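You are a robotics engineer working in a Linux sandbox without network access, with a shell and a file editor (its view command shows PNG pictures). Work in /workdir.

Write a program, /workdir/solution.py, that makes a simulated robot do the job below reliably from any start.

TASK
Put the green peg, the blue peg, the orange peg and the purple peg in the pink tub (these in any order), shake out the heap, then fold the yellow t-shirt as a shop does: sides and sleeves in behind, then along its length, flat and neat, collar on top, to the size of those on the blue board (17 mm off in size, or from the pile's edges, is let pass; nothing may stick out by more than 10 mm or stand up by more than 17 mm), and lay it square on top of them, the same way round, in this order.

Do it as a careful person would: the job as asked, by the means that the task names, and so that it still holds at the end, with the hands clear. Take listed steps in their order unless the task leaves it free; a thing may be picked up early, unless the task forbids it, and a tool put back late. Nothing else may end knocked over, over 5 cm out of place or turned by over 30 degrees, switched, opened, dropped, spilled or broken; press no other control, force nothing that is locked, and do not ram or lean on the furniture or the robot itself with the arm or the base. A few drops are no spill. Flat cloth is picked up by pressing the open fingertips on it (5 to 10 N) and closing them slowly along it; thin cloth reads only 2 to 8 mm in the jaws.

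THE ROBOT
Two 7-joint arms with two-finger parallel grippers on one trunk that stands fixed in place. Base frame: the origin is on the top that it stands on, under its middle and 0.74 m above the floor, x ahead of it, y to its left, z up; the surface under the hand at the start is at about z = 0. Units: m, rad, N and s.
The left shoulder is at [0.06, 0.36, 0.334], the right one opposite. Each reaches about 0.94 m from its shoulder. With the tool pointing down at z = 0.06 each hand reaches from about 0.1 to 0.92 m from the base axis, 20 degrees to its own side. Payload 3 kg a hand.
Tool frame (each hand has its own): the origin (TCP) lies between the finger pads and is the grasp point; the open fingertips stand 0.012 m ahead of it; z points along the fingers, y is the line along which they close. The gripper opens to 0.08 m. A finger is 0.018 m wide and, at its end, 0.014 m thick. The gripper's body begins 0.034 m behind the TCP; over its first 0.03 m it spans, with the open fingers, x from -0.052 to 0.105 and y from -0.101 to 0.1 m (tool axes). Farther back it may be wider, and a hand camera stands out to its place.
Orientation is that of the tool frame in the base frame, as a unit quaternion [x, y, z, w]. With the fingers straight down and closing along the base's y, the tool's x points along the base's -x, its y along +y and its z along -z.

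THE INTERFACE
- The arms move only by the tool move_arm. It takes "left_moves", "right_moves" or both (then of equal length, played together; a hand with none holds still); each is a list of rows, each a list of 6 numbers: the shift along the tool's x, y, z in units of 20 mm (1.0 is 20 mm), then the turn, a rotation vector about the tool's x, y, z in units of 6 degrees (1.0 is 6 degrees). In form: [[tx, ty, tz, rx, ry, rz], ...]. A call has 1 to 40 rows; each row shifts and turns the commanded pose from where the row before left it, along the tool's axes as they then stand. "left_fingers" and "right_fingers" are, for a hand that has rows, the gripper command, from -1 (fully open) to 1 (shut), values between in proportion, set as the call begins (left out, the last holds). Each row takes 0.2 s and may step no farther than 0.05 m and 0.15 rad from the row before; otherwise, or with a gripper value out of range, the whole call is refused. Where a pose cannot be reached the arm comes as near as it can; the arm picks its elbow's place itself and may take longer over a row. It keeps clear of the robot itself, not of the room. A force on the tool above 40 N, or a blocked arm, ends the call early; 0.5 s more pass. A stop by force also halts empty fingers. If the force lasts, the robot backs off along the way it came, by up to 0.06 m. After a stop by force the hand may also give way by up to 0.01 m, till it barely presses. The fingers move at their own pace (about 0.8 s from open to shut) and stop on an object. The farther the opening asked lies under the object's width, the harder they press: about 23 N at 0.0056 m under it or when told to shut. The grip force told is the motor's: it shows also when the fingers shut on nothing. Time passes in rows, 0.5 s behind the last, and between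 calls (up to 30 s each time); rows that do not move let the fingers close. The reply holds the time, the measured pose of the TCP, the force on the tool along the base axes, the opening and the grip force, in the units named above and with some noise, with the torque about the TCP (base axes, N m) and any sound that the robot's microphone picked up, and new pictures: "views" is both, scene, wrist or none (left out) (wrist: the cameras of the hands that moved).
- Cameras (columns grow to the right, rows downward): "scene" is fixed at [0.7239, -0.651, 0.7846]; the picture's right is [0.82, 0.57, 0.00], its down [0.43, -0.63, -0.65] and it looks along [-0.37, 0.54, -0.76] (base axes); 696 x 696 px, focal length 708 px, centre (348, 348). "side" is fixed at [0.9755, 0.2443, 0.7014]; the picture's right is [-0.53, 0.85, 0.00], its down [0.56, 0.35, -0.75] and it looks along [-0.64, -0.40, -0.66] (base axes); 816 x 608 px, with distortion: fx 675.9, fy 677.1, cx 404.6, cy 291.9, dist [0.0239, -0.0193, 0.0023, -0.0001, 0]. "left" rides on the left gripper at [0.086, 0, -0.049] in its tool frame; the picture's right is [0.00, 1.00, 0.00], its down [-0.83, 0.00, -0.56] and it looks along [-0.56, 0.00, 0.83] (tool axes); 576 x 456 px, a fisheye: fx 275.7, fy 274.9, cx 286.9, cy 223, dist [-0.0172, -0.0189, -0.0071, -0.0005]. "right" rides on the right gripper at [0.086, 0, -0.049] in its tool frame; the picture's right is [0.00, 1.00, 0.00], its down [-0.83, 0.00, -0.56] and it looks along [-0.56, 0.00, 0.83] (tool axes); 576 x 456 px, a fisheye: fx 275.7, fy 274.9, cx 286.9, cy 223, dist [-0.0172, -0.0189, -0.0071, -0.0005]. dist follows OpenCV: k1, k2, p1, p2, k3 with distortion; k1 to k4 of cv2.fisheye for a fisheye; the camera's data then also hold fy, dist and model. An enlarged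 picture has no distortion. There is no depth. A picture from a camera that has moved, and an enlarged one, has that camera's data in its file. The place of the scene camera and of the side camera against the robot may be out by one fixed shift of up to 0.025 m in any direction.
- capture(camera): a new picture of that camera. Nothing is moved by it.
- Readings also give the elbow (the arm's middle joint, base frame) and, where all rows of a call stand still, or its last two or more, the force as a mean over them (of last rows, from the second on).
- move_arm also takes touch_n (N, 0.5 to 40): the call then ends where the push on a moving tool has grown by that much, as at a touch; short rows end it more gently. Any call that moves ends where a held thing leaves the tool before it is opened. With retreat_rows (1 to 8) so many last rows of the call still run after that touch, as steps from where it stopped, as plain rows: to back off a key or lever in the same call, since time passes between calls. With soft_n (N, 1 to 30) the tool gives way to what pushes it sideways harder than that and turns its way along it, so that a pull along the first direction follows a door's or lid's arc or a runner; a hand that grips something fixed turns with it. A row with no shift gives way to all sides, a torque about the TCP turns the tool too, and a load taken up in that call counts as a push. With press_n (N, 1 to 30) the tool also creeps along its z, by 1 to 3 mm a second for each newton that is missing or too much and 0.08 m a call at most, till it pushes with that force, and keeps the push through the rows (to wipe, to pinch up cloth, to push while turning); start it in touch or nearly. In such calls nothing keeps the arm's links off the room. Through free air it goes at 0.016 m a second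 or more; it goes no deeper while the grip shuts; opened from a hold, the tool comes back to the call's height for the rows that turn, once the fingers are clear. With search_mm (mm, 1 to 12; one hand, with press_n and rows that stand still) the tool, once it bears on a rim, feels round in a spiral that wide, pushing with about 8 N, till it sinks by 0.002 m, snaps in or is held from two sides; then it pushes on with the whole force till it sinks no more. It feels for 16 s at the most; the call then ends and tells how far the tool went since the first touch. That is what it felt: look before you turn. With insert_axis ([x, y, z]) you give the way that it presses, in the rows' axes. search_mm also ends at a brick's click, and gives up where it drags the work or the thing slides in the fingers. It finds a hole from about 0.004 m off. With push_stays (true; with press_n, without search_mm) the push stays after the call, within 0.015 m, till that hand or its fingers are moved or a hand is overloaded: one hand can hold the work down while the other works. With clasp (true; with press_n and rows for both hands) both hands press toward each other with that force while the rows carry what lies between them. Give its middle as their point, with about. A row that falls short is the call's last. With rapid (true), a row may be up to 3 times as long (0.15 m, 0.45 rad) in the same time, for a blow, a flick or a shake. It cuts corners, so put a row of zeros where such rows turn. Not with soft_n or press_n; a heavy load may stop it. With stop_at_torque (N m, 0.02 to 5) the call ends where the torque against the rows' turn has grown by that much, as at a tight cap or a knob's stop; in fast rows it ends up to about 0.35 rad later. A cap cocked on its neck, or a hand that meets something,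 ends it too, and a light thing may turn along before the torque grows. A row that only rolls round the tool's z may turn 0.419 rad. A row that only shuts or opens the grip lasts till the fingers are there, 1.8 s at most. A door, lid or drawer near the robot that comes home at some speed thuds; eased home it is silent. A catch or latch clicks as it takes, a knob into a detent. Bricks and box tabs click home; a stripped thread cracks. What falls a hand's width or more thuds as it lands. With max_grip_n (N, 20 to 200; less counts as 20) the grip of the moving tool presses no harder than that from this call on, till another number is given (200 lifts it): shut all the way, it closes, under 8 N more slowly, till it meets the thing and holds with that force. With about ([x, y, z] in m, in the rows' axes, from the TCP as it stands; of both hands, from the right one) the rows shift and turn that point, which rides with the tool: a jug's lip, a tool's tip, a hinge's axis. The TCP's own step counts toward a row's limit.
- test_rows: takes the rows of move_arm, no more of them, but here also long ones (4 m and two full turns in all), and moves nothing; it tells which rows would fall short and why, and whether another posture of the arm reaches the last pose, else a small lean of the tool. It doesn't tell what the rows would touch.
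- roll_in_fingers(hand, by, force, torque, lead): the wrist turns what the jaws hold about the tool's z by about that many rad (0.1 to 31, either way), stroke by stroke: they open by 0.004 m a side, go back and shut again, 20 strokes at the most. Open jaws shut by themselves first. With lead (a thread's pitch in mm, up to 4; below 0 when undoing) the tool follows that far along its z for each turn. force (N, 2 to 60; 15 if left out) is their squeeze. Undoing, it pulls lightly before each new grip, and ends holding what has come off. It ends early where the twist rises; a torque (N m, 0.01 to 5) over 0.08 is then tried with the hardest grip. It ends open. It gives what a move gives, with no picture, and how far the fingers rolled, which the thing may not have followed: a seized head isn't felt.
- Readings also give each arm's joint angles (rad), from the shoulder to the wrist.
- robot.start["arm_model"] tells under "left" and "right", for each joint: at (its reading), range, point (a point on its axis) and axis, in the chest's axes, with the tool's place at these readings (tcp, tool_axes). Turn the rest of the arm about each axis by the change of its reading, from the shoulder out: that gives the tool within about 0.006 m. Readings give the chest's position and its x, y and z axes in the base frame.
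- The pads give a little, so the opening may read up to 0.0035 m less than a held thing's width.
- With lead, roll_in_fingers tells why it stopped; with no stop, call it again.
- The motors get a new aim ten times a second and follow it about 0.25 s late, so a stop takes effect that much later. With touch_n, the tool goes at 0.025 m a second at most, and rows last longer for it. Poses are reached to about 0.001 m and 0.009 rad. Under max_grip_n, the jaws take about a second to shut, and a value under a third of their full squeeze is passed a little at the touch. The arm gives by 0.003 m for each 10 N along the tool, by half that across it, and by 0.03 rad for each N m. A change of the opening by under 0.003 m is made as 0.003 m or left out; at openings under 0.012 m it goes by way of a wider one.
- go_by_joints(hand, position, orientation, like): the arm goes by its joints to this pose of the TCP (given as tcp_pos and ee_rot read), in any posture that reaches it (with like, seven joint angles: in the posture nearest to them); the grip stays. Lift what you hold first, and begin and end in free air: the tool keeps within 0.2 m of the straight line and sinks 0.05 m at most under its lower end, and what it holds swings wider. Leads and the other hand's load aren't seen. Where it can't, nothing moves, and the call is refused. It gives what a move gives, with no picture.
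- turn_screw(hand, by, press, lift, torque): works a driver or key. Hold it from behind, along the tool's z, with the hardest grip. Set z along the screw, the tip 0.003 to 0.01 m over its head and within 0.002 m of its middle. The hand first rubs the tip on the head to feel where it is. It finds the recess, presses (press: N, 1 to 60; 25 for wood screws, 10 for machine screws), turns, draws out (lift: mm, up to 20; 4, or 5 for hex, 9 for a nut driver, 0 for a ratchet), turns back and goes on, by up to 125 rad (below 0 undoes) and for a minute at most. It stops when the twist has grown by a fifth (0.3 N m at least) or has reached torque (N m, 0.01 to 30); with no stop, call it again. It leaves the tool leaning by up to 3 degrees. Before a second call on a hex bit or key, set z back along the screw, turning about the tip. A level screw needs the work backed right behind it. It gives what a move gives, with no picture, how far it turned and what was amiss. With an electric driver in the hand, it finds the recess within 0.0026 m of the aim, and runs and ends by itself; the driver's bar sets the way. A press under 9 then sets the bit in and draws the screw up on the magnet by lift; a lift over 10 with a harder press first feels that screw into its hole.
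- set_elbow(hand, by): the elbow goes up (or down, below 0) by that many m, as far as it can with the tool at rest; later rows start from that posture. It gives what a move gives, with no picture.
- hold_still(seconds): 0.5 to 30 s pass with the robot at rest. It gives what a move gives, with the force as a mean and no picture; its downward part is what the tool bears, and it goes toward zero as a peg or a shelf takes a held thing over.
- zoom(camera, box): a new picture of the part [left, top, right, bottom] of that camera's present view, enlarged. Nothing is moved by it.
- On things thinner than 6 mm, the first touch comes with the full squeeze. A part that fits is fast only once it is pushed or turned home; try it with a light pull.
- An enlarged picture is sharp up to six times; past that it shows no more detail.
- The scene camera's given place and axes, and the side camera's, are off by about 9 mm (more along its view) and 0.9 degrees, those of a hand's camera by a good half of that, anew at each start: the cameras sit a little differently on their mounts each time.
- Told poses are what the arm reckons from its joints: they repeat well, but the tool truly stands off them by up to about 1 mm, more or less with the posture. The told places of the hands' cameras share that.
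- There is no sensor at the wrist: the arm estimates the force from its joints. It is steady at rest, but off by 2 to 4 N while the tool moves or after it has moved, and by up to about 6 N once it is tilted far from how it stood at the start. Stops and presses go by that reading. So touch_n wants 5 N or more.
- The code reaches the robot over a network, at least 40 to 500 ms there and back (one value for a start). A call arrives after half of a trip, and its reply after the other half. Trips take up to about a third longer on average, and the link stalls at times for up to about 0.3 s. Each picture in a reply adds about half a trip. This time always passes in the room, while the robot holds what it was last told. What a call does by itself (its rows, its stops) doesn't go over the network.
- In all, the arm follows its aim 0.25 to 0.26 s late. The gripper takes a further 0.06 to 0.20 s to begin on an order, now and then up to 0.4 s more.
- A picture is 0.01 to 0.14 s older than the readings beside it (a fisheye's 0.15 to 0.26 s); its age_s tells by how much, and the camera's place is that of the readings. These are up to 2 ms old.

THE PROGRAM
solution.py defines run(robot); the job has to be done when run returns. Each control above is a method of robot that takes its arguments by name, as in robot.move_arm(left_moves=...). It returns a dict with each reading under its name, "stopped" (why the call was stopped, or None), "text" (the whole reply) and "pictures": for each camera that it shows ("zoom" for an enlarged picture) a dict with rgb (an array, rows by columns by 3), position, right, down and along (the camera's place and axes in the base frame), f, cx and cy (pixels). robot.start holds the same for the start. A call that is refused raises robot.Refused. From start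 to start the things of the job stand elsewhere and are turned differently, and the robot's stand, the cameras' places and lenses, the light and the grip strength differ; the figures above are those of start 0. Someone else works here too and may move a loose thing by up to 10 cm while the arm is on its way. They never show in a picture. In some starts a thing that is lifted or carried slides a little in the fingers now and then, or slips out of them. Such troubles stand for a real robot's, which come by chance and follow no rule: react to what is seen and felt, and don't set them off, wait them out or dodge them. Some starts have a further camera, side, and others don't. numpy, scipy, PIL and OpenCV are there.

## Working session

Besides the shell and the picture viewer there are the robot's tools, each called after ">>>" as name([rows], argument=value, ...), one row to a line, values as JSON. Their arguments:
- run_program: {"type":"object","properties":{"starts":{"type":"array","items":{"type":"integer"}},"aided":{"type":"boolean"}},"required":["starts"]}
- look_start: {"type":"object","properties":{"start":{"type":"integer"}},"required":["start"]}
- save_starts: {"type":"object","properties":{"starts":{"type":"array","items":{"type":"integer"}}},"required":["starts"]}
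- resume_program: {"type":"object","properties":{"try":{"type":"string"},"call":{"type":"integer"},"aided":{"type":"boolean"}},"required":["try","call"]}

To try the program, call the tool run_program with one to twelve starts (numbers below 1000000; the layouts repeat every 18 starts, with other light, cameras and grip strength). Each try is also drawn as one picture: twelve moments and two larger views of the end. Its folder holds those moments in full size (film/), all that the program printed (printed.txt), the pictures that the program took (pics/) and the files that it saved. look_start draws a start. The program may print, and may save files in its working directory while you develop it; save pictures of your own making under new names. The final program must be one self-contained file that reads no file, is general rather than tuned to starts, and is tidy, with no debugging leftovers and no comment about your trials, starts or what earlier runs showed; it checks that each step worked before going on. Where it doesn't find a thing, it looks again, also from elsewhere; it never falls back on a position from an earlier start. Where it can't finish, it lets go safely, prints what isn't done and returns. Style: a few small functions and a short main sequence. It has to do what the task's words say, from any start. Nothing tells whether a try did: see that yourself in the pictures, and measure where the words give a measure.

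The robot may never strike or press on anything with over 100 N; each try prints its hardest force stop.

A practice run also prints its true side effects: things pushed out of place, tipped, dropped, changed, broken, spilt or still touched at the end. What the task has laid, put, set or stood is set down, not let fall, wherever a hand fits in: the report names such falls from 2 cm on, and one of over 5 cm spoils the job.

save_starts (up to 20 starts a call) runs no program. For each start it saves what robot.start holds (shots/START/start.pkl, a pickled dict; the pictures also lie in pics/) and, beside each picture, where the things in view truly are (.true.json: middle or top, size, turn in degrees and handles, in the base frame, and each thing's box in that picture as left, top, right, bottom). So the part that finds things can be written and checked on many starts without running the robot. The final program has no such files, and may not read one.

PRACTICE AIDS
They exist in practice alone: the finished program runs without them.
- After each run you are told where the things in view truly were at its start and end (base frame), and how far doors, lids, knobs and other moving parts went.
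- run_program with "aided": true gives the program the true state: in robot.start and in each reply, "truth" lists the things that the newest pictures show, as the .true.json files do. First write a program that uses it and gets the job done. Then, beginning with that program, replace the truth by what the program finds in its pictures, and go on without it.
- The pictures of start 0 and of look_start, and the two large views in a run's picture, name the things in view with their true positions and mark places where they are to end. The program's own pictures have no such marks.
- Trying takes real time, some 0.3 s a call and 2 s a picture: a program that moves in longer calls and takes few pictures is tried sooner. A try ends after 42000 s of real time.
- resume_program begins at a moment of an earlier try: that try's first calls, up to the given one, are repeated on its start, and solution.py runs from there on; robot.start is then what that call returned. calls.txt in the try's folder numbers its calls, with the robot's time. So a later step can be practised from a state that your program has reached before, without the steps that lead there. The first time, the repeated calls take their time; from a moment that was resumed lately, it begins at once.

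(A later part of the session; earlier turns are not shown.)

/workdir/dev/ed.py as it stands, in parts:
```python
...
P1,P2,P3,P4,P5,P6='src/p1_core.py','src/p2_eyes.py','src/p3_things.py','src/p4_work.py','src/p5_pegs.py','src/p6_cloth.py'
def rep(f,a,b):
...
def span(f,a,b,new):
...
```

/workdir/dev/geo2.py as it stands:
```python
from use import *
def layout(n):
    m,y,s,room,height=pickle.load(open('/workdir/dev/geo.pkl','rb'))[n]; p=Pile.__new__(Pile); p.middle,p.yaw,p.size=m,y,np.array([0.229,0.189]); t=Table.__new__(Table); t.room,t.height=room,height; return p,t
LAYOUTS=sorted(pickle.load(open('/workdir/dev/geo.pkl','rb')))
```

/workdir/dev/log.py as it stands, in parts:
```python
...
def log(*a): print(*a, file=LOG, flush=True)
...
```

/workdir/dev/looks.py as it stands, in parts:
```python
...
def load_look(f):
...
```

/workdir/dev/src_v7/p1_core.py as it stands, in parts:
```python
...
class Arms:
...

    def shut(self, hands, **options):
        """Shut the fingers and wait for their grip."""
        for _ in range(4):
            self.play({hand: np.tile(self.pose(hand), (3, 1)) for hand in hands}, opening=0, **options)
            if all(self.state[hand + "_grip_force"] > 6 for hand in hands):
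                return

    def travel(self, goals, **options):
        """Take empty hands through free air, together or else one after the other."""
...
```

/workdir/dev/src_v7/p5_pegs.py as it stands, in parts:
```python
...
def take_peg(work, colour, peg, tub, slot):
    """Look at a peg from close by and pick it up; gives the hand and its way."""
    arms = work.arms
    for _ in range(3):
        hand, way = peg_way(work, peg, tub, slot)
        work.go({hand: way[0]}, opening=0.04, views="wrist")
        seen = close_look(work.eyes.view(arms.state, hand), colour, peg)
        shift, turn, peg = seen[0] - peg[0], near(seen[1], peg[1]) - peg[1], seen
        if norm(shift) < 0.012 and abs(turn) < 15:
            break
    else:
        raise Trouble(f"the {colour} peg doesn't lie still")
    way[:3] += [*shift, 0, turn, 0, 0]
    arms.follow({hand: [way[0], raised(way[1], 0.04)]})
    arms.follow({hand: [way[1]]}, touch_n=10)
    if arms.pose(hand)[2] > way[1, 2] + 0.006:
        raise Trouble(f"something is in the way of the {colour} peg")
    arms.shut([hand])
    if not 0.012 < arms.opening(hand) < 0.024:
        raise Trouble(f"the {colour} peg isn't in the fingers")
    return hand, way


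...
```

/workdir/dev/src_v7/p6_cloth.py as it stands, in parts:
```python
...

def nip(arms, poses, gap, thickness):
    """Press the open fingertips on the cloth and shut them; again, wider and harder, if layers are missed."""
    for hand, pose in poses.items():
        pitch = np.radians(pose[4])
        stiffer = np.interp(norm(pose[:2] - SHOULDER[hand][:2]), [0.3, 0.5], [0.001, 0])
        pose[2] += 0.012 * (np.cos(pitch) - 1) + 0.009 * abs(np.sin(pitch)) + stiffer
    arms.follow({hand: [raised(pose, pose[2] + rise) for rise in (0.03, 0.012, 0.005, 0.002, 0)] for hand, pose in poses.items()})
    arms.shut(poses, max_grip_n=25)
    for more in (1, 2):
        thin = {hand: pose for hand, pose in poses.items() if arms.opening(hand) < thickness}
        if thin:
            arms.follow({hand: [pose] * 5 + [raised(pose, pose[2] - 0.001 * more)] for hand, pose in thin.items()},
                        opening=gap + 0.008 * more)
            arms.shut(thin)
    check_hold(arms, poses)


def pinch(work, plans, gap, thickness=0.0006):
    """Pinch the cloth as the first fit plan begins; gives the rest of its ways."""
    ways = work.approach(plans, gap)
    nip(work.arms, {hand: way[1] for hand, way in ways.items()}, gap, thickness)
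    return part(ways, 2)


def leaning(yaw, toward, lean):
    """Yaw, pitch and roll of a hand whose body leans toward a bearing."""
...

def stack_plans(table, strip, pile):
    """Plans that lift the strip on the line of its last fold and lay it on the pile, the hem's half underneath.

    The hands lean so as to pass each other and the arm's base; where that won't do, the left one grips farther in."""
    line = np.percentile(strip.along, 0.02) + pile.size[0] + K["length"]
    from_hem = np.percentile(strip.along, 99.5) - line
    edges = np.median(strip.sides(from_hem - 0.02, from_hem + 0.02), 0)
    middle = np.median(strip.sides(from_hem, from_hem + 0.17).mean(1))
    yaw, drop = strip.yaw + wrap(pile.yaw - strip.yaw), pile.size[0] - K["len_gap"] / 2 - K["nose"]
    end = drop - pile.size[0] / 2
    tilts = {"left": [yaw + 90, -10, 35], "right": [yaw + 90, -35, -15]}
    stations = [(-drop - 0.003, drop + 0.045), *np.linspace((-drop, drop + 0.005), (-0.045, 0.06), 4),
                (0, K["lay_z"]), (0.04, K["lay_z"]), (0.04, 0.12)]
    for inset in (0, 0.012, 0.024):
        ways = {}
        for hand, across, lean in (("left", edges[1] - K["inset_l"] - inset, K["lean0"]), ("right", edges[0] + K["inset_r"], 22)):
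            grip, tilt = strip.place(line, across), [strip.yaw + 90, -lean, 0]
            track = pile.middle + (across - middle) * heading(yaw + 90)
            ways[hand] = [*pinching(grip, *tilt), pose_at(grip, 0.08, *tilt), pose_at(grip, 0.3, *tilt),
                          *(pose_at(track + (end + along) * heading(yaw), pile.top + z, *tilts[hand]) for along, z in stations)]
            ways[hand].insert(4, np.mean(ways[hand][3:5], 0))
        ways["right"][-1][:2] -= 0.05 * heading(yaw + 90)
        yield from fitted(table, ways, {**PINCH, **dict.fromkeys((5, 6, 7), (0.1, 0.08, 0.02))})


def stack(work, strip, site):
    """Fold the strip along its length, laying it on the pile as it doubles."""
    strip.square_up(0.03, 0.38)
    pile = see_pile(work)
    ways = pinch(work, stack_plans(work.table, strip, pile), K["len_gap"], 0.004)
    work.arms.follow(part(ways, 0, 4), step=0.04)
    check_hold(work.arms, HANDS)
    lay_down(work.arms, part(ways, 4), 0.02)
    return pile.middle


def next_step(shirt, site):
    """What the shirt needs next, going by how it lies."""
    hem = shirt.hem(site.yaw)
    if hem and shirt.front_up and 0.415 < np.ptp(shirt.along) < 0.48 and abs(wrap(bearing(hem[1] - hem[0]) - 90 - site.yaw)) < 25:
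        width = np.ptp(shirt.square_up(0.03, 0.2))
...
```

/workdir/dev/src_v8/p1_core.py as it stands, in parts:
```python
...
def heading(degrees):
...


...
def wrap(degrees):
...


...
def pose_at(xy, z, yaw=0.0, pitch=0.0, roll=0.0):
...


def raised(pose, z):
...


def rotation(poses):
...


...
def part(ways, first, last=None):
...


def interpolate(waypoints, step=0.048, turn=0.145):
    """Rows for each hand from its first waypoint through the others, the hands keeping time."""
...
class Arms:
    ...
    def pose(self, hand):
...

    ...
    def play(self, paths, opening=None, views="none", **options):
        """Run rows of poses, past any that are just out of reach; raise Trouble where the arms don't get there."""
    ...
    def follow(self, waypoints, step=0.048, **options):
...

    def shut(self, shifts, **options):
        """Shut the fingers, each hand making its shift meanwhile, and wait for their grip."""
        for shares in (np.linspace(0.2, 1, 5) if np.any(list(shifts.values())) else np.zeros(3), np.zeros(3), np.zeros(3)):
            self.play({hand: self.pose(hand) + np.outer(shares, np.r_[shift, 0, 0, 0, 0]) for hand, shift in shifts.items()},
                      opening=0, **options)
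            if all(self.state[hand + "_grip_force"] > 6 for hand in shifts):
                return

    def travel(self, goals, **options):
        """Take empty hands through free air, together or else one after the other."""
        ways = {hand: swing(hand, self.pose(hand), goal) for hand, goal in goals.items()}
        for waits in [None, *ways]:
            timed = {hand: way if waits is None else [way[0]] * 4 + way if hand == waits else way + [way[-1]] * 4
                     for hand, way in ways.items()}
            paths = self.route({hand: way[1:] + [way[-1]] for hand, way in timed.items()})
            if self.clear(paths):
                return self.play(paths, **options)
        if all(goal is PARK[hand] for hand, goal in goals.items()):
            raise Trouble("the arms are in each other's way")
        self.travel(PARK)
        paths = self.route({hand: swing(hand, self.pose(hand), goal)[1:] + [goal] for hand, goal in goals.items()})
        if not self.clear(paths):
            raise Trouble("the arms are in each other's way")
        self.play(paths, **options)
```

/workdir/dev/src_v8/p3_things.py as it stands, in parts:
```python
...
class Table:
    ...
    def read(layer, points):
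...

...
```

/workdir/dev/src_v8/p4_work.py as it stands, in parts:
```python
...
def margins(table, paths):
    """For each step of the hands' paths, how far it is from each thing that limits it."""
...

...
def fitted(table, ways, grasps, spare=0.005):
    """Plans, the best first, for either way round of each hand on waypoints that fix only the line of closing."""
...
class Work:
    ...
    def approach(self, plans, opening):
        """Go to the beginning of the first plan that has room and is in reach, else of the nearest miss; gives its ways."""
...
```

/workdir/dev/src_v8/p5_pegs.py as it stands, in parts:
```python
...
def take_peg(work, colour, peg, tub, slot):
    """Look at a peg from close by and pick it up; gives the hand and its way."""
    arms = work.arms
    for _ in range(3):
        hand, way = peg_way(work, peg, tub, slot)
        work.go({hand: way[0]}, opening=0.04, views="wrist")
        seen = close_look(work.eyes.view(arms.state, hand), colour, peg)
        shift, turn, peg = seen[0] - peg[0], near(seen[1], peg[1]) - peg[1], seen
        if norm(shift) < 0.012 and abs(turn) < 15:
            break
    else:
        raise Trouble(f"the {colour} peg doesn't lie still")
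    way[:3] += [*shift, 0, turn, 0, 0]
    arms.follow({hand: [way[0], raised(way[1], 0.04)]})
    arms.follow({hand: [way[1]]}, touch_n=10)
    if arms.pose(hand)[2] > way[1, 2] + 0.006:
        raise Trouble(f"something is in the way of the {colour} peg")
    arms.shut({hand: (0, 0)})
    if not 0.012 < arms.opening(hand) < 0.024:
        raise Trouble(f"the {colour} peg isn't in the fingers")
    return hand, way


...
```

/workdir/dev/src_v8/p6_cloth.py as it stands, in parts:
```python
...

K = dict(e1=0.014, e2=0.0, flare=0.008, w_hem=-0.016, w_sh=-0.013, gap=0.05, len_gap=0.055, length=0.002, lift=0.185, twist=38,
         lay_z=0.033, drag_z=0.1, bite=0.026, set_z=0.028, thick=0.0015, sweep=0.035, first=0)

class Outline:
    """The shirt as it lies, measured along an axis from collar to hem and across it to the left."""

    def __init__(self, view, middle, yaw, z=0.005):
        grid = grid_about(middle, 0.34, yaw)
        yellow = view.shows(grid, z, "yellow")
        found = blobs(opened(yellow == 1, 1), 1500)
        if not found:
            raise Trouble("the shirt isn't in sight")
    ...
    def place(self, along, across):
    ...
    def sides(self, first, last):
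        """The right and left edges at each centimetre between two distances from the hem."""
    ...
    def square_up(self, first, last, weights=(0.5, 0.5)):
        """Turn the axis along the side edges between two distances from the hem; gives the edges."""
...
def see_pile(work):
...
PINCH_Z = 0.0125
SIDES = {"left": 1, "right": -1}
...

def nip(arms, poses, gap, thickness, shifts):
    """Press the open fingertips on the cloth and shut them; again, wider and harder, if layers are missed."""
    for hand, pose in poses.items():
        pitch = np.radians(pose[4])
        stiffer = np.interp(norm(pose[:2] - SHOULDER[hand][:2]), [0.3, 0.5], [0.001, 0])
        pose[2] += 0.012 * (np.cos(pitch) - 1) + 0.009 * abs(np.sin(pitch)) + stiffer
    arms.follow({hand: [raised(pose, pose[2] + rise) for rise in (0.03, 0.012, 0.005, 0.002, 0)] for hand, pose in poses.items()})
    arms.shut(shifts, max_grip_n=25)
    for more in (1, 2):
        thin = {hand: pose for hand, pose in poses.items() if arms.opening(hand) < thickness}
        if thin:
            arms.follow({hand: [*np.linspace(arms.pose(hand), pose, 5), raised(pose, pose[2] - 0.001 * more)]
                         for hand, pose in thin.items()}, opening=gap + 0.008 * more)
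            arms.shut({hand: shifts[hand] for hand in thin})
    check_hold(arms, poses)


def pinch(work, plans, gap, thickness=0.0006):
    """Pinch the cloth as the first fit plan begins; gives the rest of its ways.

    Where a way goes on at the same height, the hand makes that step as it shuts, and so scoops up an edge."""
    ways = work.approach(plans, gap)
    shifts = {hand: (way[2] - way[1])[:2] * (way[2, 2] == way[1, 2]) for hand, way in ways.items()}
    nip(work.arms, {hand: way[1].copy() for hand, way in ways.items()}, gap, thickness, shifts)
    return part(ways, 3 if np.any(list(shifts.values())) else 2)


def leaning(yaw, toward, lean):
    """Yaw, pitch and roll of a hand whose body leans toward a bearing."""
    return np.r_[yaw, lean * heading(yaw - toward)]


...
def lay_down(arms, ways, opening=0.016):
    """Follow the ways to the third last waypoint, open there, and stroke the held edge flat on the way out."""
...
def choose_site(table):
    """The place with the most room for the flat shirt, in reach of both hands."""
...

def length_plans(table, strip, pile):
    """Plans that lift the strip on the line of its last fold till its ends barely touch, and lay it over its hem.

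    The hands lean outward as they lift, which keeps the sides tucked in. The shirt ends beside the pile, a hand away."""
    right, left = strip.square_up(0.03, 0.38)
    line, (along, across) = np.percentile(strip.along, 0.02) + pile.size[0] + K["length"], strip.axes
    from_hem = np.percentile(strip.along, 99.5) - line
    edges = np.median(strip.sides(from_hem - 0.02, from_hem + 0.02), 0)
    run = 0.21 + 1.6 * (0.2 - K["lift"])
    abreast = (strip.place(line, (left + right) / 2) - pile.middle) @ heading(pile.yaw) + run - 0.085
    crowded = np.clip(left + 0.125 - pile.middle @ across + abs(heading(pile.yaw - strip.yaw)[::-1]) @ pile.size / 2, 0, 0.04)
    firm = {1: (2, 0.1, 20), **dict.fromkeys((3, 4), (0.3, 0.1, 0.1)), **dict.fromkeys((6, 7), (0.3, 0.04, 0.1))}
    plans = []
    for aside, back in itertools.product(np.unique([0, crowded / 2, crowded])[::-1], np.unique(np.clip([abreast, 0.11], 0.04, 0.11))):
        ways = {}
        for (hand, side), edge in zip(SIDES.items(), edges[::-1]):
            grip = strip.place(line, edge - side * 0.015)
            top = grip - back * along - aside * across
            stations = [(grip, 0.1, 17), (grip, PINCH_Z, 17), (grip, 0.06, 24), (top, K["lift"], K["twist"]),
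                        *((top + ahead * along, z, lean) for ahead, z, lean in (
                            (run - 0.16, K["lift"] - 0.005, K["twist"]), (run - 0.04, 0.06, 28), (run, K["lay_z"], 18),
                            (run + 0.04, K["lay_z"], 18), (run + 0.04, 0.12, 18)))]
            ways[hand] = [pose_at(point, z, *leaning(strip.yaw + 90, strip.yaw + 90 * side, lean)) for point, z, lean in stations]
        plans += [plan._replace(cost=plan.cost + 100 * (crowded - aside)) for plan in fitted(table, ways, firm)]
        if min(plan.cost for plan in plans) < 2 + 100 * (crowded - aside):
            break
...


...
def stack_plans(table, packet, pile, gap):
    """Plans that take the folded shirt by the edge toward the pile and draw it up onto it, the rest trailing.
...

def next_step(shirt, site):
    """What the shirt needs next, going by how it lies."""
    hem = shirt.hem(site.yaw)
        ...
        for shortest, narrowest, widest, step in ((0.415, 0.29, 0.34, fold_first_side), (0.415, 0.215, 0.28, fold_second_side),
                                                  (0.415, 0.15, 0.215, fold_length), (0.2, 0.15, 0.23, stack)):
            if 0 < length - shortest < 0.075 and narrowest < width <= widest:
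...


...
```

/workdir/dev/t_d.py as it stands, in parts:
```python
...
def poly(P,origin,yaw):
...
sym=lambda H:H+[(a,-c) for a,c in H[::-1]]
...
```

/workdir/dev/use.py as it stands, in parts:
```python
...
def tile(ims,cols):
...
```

```bash
cd /workdir; PYTHONPATH=dev python3 - <<'E'
from ed import *
span(P6,'K = dict(','class Outline','''K = dict(e1=0.014, e2=0.0, flare=0.008, w_hem=-0.016, w_sh=-0.013, gap=0.05, len_gap=0.055, length=-0.004, p0=-45, twist=22, rolls=(30, -30),
         inset=0.022, lay_z=0.021, start=-0.095, end=0.078, loose=0.04, p0r=32, twist_r=28)


''')
span(P6,'def length_plans','def next_step','''def stack_plans(table, strip, pile):
    """Plans that lift the strip on the line of its last fold and lay it on the pile, the hem's half underneath.

    The sides stay tucked in only if each hand turns outward after its pinch. Over the pile the left hand has to lean
    inward, away from its arm's base, so it pinches first and leaning farther in still."""
    strip.square_up(0.03, 0.38)
    line = np.percentile(strip.along, 0.02) + pile.size[0] + K["length"]
    from_hem = np.percentile(strip.along, 99.5) - line
    edges = np.median(strip.sides(from_hem - 0.02, from_hem + 0.02), 0)
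    middle, yaw = np.median(strip.sides(from_hem, from_hem + 0.17).mean(1)), strip.yaw + wrap(pile.yaw - strip.yaw)
    laid = [(K["start"], 0.245), *np.linspace((K["start"], 0.205), (K["end"] - 0.04, 0.055), 4),
            (K["end"], K["lay_z"]), (K["end"] + 0.04, K["lay_z"]), (K["end"] + 0.04, 0.11)]

    def way(hand, across, lean, twist, roll):
        side, grip, hang = SIDES[hand], strip.place(line, across), lean + twist
        aside = grip - 0.13 * strip.axes[1]
        start = {"left": [(grip, 0.1, lean), (grip, PINCH_Z, lean), *[(grip, 0.022, max(lean, 0))] * 3],
                 "right": [*[(aside, 0.16, lean)] * 3, (grip, 0.1, lean), (grip, PINCH_Z, lean)]}[hand]
        poses = [pose_at(point, z, strip.yaw - 90 * side, -tilt)
                 for point, z, tilt in [*start, (grip, 0.06, start[-1][2] + 7 * (lean > 0)), (grip, 0.2, max(hang, -10))]]
        tips = [pose_at(grip, pile.top + 0.245, strip.yaw - 90 * side, -hang, -side * roll / 2)]
        for (along, z), share in zip(laid, (1, 1, 1, 0.6, 0.3, 0, 0, 0)):
            tips.append(pose_at(pile.middle + [along, across - middle] @ heading(np.array([yaw, yaw + 90])), pile.top + z, yaw - 90 * side,
                                -share * hang - (1 - share) * min(hang, lean + 5), -side * (share * roll + (1 - share) * 25)))
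        tips = np.array([tips[0], np.mean(tips[:2], 0), *tips[1:]])
        tips[:, :3] -= rotation(tips).apply([0, 0, 0.012]) + 0.008 * rotation(tips).apply([0, 0, 1]) * [1, 1, 0]
        return [*poses, *tips]

    firm = {1: ((2, 0.06), (1, 0.03), (20, 0.03)), 4: ((0.3, 2), (0.03, 0.2), (0.3, 20)), 6: (0.2, (0.03, 0.2), 0.05),
            **{index: (0.2, (hold, 0.1), K["loose"]) for index, hold in zip(range(7, 13), (0.3, 0.3, 0.3, 0.3, 0.3, 0.1))}}
    return sorted((plan for roll in K["rolls"] for plan in fitted(table, {
        "left": way("left", edges[1] - K["inset"], K["p0"], K["twist"], roll),
        "right": way("right", edges[0] + 0.015, K["p0r"], K["twist_r"], 0)}, firm, 0.002)), key=lambda plan: plan.cost)


def stack(work, strip, site):
    """Fold the strip along its length onto the pile."""
    arms, gap = work.arms, K["len_gap"]
    ways = work.approach(stack_plans(work.table, strip, see_pile(work)), gap)
    nip(arms, {"left": ways["left"][1].copy()}, gap, 0.004)
    arms.follow(part(ways, 2, 4))
    nip(arms, {"right": ways["right"][4].copy()}, gap, 0.004)
    lay_down(arms, part(ways, 5), 0.02)
    return work.pile.middle


''')
rep(P6,'''(0.415, 0.15, 0.215, fold_length), (0.2, 0.15, 0.23, stack)):''','''(0.415, 0.15, 0.215, stack)):''')
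rep(P6,'def nip(arms, poses, gap, thickness, shifts):','def nip(arms, poses, gap, thickness):')
rep(P6,'arms.shut(shifts, max_grip_n=25)','arms.shut(poses, max_grip_n=25)')
rep(P6,'''[*np.linspace(arms.pose(hand), pose, 5), raised(pose, pose[2] - 0.001 * more)]''','''[pose] * 4 + [raised(pose, pose[2] - 0.001 * more)]''')
rep(P6,'arms.shut({hand: shifts[hand] for hand in thin})','arms.shut(thin)')
span(P6,'    """Pinch the cloth as the first fit plan','def leaning','''    """Pinch the cloth as the first fit plan begins; gives the rest of its ways."""
    ways = work.approach(plans, gap)
    nip(work.arms, {hand: way[1].copy() for hand, way in ways.items()}, gap, thickness)
    return part(ways, 2)


''')
span(P1,'    def shut(self','    def travel','''    def shut(self, hands, **options):
        """Shut the fingers and wait for their grip."""
        for _ in range(3):
            self.play({hand: np.tile(self.pose(hand), (3, 1)) for hand in hands}, opening=0, **options)
            if all(self.state[hand + "_grip_force"] > 6 for hand in hands):
                return

''')
rep(P5,'arms.shut({hand: (0, 0)})','arms.shut([hand])')
E
grep -n "def nip" -A18 dev/src_v7/p6_cloth.py; grep -n "def shut" -A8 dev/src_v7/p1_core.py
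cat > dev/t_d2.py <<'E'
from geo2 import *
from t_d import poly,sym
from looks import load_look
import re,time,use,geo2
for a in sys.argv[1:]:
    if '=' in a: K[a.split('=')[0]]=eval(a.split('=')[1])
REAL={0:'022_start234',2:'022_start236',4:'022_start238',9:'022_start243',13:'022_start247',11:'020_start209',3:'020_start219'}
def strip_of(n,tab):
    if n in REAL and n!=3:
        run=REAL[n]; txt=open(f'/workdir/runs/{run}/log.txt').read(); call=int(re.findall(r'\n(\d+) zoom',re.split('NEXT (?:stack|fold_length)',txt)[0])[-1])
        v,m,t=load_look(f'/workdir/runs/{run}/look{call:03d}.pkl'); s=Outline(v,m,45); s.square_up(0.03,0.2); return s
    site=choose_site(tab); return poly(sym([(0,.086),(-.42,.09),(-.446,.055)]),site.hem,site.yaw)
def tau(q,y,q0,y0,side):
    f=lambda q,y:Rotation.from_euler('z',-y,degrees=True)*rotation(q); r=(f(q,y)*f(q0,y0).inv()).as_quat(canonical=True); return -side*np.degrees(2*np.arctan2(r[0],r[3]))
def rel(q,y,side):
    d=wrap(q[3]-y+90*side); c=1 if abs(d)<90 else -1; return (d if c>0 else wrap(d+180)),-c*q[4],-c*side*q[5],'o' if c>0 else 'i'
if __name__=='__main__':
  for n in [int(a) for a in sys.argv[1:] if a.isdigit()] or LAYOUTS:
    if n==5: continue
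    pile,tab=layout(n); strip=strip_of(n,tab); t=time.time(); P=stack_plans(tab,strip,pile); p=([p for p in P if p.lack<0.002] or [min(P,key=lambda p:p.lack)])[0]; L,R=p.ways['left'],p.ways['right']
    I=interpolate(p.ways); M=margins(tab,I); k=np.unravel_index(M.argmin(),M.shape)
    print('%2d'%n,'lack %.3f cost %4.0f t%3.0f'%(p.lack,p.cost,time.time()-t),['apart','Lreach','Lbody','Lhead','Rreach','Rbody','Rhead'][k[1]].ljust(6),'%d/%d'%(k[0],len(M)),
      'L'+rel(L[1],strip.yaw,1)[3],'p0 %d mid %d'%(rel(L[1],strip.yaw,1)[1],rel(L[4],strip.yaw,1)[1]),' '.join('%d(%d/%d/%d)'%(tau(q,pile.yaw,L[1],strip.yaw,1),*rel(q,pile.yaw,1)[:3]) for q in L[9:15]),
      ' R'+rel(R[4],strip.yaw,-1)[3],'%d'%rel(R[4],strip.yaw,-1)[1],' '.join('%d/%d'%(tau(q,pile.yaw,R[4],strip.yaw,-1),rel(q,pile.yaw,-1)[2]) for q in R[[10,12,14]]),flush=True)
E
cd dev; export OMP_NUM_THREADS=1; nproc; (python3 t_d2.py > o1.txt &  python3 t_d2.py p0=-35 loose=0.02 'rolls=(50,-45)' > o2.txt & python3 t_d2.py p0=17 twist=33 'rolls=(85,)' p0r=17 inset=0.018 > o3.txt; wait); cat o1.txt; echo; cat o2.txt; echo; cat o3.txt
```

```text
119:def nip(arms, poses, gap, thickness):
120-    """Press the open fingertips on the cloth and shut them; again, wider and harder, if layers are missed."""
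121-    for hand, pose in poses.items():
122-        pitch = np.radians(pose[4])
123-        stiffer = np.interp(norm(pose[:2] - SHOULDER[hand][:2]), [0.3, 0.5], [0.001, 0])
124-        pose[2] += 0.012 * (np.cos(pitch) - 1) + 0.009 * abs(np.sin(pitch)) + stiffer
125-    arms.follow({hand: [raised(pose, pose[2] + rise) for rise in (0.03, 0.012, 0.005, 0.002, 0)] for hand, pose in poses.items()})
126-    arms.shut(poses, max_grip_n=25)
127-    for more in (1, 2):
128-        thin = {hand: pose for hand, pose in poses.items() if arms.opening(hand) < thickness}
129-        if thin:
130-            arms.follow({hand: [pose] * 5 + [raised(pose, pose[2] - 0.001 * more)] for hand, pose in thin.items()},
131-                        opening=gap + 0.008 * more)
132-            arms.shut(thin)
133-    check_hold(arms, poses)
134-
135-
136-def pinch(work, plans, gap, thickness=0.0006):
137-    """Pinch the cloth as the first fit plan begins; gives the rest of its ways."""
262:    def shut(self, hands, **options):
263-        """Shut the fingers and wait for their grip."""
264-        for _ in range(4):
265-            self.play({hand: np.tile(self.pose(hand), (3, 1)) for hand in hands}, opening=0, **options)
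266-            if all(self.state[hand + "_grip_force"] > 6 for hand in hands):
267-                return
268-
269-    def travel(self, goals, **options):
270-        """Take empty hands through free air, together or else one after the other."""
1
 0 lack 0.000 cost    5 t  3 Lhead  1/42 Lo p0 -43 mid 5 18(-1/-24/34) 17(-2/-25/36) 19(-1/-24/36) 15(0/-28/29) 18(1/-25/26) 22(4/-22/26)  Ro 23 36/0 27/9 21/23
 1 lack 0.001 cost   71 t  8 apart  38/58 Lo p0 -43 mid 13 19(-1/-24/15) 11(0/-32/8) 0(1/-43/4) -16(-1/-60/37) 0(-15/-38/42) 0(2/-43/38)  Ri 37 39/-29 27/-41 21/4
 2 lack 0.000 cost    8 t  3 Lhead  1/43 Lo p0 -43 mid 3 18(-2/-24/31) 14(-6/-27/36) 15(-5/-27/39) 14(0/-29/29) 17(1/-27/27) 19(4/-24/28)  Ro 23 36/0 27/9 20/22
 3 lack 0.002 cost   75 t  3 apart  14/48 Lo p0 -43 mid 29 20(0/-23/24) 16(-3/-26/19) 10(-7/-31/19) 6(0/-36/25) 12(1/-31/23) 18(3/-25/24)  Ro -8 67/3 66/0 60/16
 4 lack 0.000 cost    5 t  3 Lhead  1/42 Lo p0 -43 mid 6 20(0/-23/28) 20(0/-23/28) 17(-4/-25/25) 14(0/-29/24) 18(1/-25/28) 21(5/-23/32)  Ro 23 35/5 30/6 23/19
 6 lack 0.000 cost    5 t  3 Lhead  1/42 Lo p0 -43 mid 5 20(0/-23/33) 17(-3/-25/35) 16(-3/-26/34) 15(0/-28/26) 18(1/-25/27) 21(4/-23/28)  Ro 23 36/0 28/9 21/22
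 7 lack 0.000 cost    4 t  3 Lhead  1/42 Lo p0 -43 mid 5 20(0/-23/33) 19(0/-24/34) 19(-1/-23/34) 16(0/-27/30) 19(0/-24/30) 22(3/-22/31)  Ro 23 36/0 28/9 20/21
 8 lack 0.000 cost    9 t  3 Lhead  1/42 Lo p0 -43 mid 5 20(0/-23/23) 17(-4/-25/21) 12(-7/-29/27) 10(-1/-32/30) 19(0/-24/31) 22(4/-22/32)  Ro 23 35/5 32/5 20/21
 9 lack 0.000 cost   21 t  6 Lhead  1/44 Lo p0 -43 mid 14 9(-11/-31/35) 8(-12/-32/37) 17(-4/-24/46) 14(0/-28/34) 17(5/-28/34) 19(7/-26/37)  Ri 38 23/-2 14/7 10/18
10 lack 0.000 cost    4 t  3 Lhead  1/42 Lo p0 -43 mid 5 20(0/-23/30) 20(0/-23/30) 19(0/-23/32) 16(0/-27/29) 19(0/-24/30) 22(3/-22/30)  Ro 23 36/0 28/9 20/22
11 lack 0.000 cost   30 t  6 apart  38/51 Lo p0 -43 mid 6 20(0/-23/18) 19(-2/-23/10) 17(-4/-27/-13) -7(6/-51/19) -7(5/-52/31) 0(5/-44/32)  Ro 23 36/-14 45/-56 29/-16
12 lack 0.000 cost    8 t  5 Lhead  1/42 Lo p0 -43 mid 13 20(0/-23/25) 17(-2/-25/26) 14(-4/-27/29) 14(1/-29/32) 17(3/-27/35) 20(6/-25/37)  Ri 38 22/-1 13/5 7/15
13 lack 0.000 cost   48 t  6 apart  35/49 Lo p0 -43 mid 15 19(-2/-23/20) 13(-1/-30/13) 3(0/-39/9) -19(2/-63/46) -2(3/-47/37) 1(7/-43/34)  Ri 39 38/-19 25/-19 22/11
14 lack 0.000 cost   28 t  3 apart  36/50 Lo p0 -43 mid 5 20(0/-23/14) 17(-2/-25/3) 5(-4/-37/10) -10(0/-54/55) 5(1/-38/44) 14(4/-30/39)  Ro 23 37/-11 32/-18 24/9
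16 lack 0.000 cost   25 t  3 apart  36/46 Lo p0 -43 mid 12 20(0/-23/25) 13(-3/-29/22) 6(-5/-35/21) -3(2/-47/33) 5(2/-38/37) 15(6/-30/37)  Ri 38 26/-13 19/-13 15/17

 0 lack 0.000 cost    6 t  5 Rhead  11/43 Lo p0 -34 mid 5 15(-8/-14/64) 15(-8/-14/63) 21(0/-13/54) 15(0/-19/42) 14(0/-20/36) 13(1/-22/31)  Ro 23 36/0 27/8 17/20
 1 lack 0.001 cost  131 t  7 Lbody  46/61 Lo p0 -34 mid 14 14(-10/-18/11) -4(-26/-33/30) -14(-32/-37/53) -18(-16/-48/47) -3(-25/-27/51) -10(0/-45/39)  Ri 36 40/-51 27/-51 24/2
 2 lack 0.000 cost   14 t  6 Lbody  31/45 Lo p0 -34 mid 3 9(-15/-16/65) 9(-15/-16/64) 19(-3/-13/63) 15(0/-19/44) 12(1/-22/36) 11(3/-24/30)  Ro 23 36/0 27/9 16/22
 3 lack 0.002 cost   84 t  4 apart  14/55 Lo p0 -34 mid 29 10(-15/-16/55) 2(-22/-17/69) 10(-11/-15/76) 9(-1/-24/56) 13(0/-21/42) 13(1/-21/33)  Ro -8 67/4 59/11 50/23
 4 lack 0.000 cost   15 t  2 Lreach 32/44 Lo p0 -34 mid 6 16(-7/-15/48) 10(-14/-18/51) 10(-11/-18/50) 8(-4/-24/37) 12(0/-22/30) 14(3/-21/29)  Ro 23 35/5 27/11 18/22
 6 lack 0.000 cost    6 t  5 Rhead  11/43 Lo p0 -34 mid 5 14(-9/-15/62) 14(-9/-14/65) 20(-1/-13/64) 15(0/-19/48) 14(1/-20/38) 13(2/-22/31)  Ro 23 36/0 27/9 17/22
 7 lack 0.000 cost    4 t  3 Rhead  11/42 Lo p0 -34 mid 5 17(-5/-13/63) 17(-5/-13/63) 21(0/-13/55) 15(0/-19/44) 13(0/-21/37) 13(2/-21/31)  Ro 23 36/0 27/9 17/22
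 8 lack 0.000 cost   17 t  5 Lreach 37/47 Lo p0 -34 mid 5 12(-12/-15/59) 6(-18/-17/66) 12(-10/-15/69) 10(-2/-23/48) 11(0/-23/34) 12(4/-22/30)  Ro 23 35/5 27/10 17/22
 9 lack 0.000 cost   19 t  4 Lbody  34/48 Lo p0 -34 mid 6 6(-18/-14/72) 7(-19/-14/71) 20(-1/-13/61) 14(0/-20/41) 13(1/-22/34) 13(4/-22/30)  Ro 23 36/0 27/9 17/21
10 lack 0.000 cost    4 t  6 Rhead  11/43 Lo p0 -34 mid 5 19(-2/-13/60) 16(-7/-14/64) 20(-2/-13/57) 15(0/-19/45) 13(0/-21/37) 14(2/-21/31)  Ro 23 36/0 27/9 17/22
11 lack 0.001 cost   60 t  8 apart  39/57 Lo p0 -34 mid 6 21(-3/-13/9) 18(-5/-16/-4) 0(-9/-35/7) -26(-4/-60/50) -10(-7/-43/49) -10(3/-46/37)  Ro 23 38/-8 40/-33 32/13
12 lack 0.000 cost   12 t  7 apart  11/44 Lo p0 -34 mid 14 15(-8/-15/53) 9(-14/-16/62) 15(-7/-14/64) 13(0/-21/45) 11(3/-24/39) 10(6/-26/38)  Ri 36 23/0 14/9 9/18
13 lack 0.000 cost   82 t  4 Lreach 38/59 Lo p0 -34 mid 8 19(-4/-14/8) 6(-20/-27/7) -9(-29/-34/46) -19(-10/-51/51) -8(-5/-41/46) -7(3/-43/37)  Ro 23 41/-54 30/-39 31/3
14 lack 0.000 cost   68 t  4 Lreach 35/53 Lo p0 -34 mid 14 10(-15/-20/25) 0(-30/-24/43) -10(-30/-22/83) -7(-9/-38/53) 0(-1/-33/46) 5(3/-30/37)  Ri 36 27/-23 15/-2 11/11
16 lack 0.001 cost   20 t  5 apart  41/57 Lo p0 -34 mid 13 21(0/-13/-45) 21(0/-13/-45) 21(0/-13/-45) 2(-2/-32/-27) -4(-7/-39/-6) 1(23/-42/48)  Ri 38 21/0 15/12 22/11

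 0 lack 0.000 cost    0 t  1 Lreach 23/42 Lo p0 16 mid 16 32(0/49/90) 32(0/49/90) 32(0/49/87) 21(0/38/63) 13(0/30/45) 4(-1/21/34)  Ro 17 28/0 18/8 5/20
 1 lack 0.013 cost  538 t  6 Lbody  62/79 Lo p0 17 mid 27 23(-7/50/125) 19(-15/53/114) 2(-47/66/101) -28(-64/48/79) -59(-39/-24/55) -62(-15/-40/46)  Ro 0 46/-9 41/-22 50/1
 2 lack 0.000 cost    4 t  3 Lbody  29/45 Lo p0 17 mid 17 32(-1/50/101) 29(-5/51/104) 28(-7/51/105) 22(-1/40/73) 13(-3/31/50) 4(-3/22/39)  Ro 17 27/0 18/10 5/25
 3 lack 0.001 cost   44 t  4 apart  7/50 Lo p0 17 mid 29 31(-1/50/109) 30(-2/50/105) 24(-14/53/102) 31(-15/57/84) 16(-14/40/59) 8(-9/29/49)  Ro -8 53/0 44/10 30/25
 4 lack 0.000 cost   29 t  3 Lhead  36/45 Lo p0 10 mid 11 39(-1/50/105) 39(-1/50/102) 40(-2/51/88) 34(-6/49/88) 20(-6/34/60) 8(-6/22/48)  Ro 17 27/1 18/10 4/25
 6 lack 0.000 cost    1 t  3 Lreach 25/42 Lo p0 17 mid 17 32(0/50/94) 32(-1/50/92) 31(-2/50/95) 21(-1/39/69) 12(-2/30/50) 3(-3/21/39)  Ro 17 28/0 18/8 5/21
 7 lack 0.000 cost    0 t  2 Lreach 38/42 Lo p0 16 mid 16 32(0/49/89) 32(0/49/88) 32(0/49/85) 21(0/38/60) 12(-1/29/46) 3(-2/21/35)  Ro 17 28/0 18/9 5/24
 8 lack 0.000 cost    7 t  2 Lhead  40/49 Lo p0 16 mid 16 32(-1/50/106) 32(0/50/104) 30(-4/52/117) 32(-5/53/94) 19(-7/39/60) 7(-7/27/47)  Ro 16 27/0 18/10 4/25
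 9 lack 0.000 cost    7 t  2 Lreach 13/45 Lo p0 17 mid 17 30(-4/51/105) 25(-10/51/100) 26(-10/51/93) 21(0/39/60) 13(-1/30/47) 4(-2/22/36)  Ro 17 28/0 18/7 6/16
10 lack 0.000 cost    1 t  3 Lreach 24/46 Lo p0 17 mid 17 32(0/50/94) 32(0/50/92) 32(0/49/89) 21(0/38/65) 11(-1/29/51) 2(-3/20/39)  Ro 17 27/0 18/9 5/24
11 lack 0.156 cost 114737 t  5 Lreach 38/50 Li p0 16 mid 18 0(-19/33/83) 1(-19/33/79) -6(-14/20/73) -17(-16/9/62) 13(-5/32/39) -5(-3/11/17)  Ri 17 27/0 17/9 5/24
12 lack 0.000 cost    4 t  2 Lhead  37/45 Lo p0 17 mid 23 32(-1/50/102) 32(0/50/100) 30(-4/51/108) 26(-4/45/84) 13(-1/31/57) 2(-3/21/45)  Ri 18 26/0 16/9 3/24
13 lack 0.004 cost  260 t  6 apart  61/77 Lo p0 12 mid 13 26(-6/50/125) 27(-7/50/119) -5(-49/53/89) -28(-61/32/69) -53(-48/-18/52) -57(-18/-38/49)  Ro 17 27/1 32/-2 48/1
14 lack 0.001 cost   71 t  6 Lhead  59/71 Lo p0 16 mid 16 31(-1/50/122) 31(-3/52/129) 28(-9/60/138) 39(-31/71/94) -48(-52/-4/52) -36(-16/-11/56)  Ro 17 28/-2 25/1 25/17
16 lack 0.000 cost   39 t  6 Lhead  53/62 Lo p0 17 mid 23 30(-1/50/121) 32(0/50/118) 28(-5/53/137) 30(-17/62/111) -10(-57/35/52) -15(-28/16/54)  Ri 18 26/-1 19/0 21/3
```

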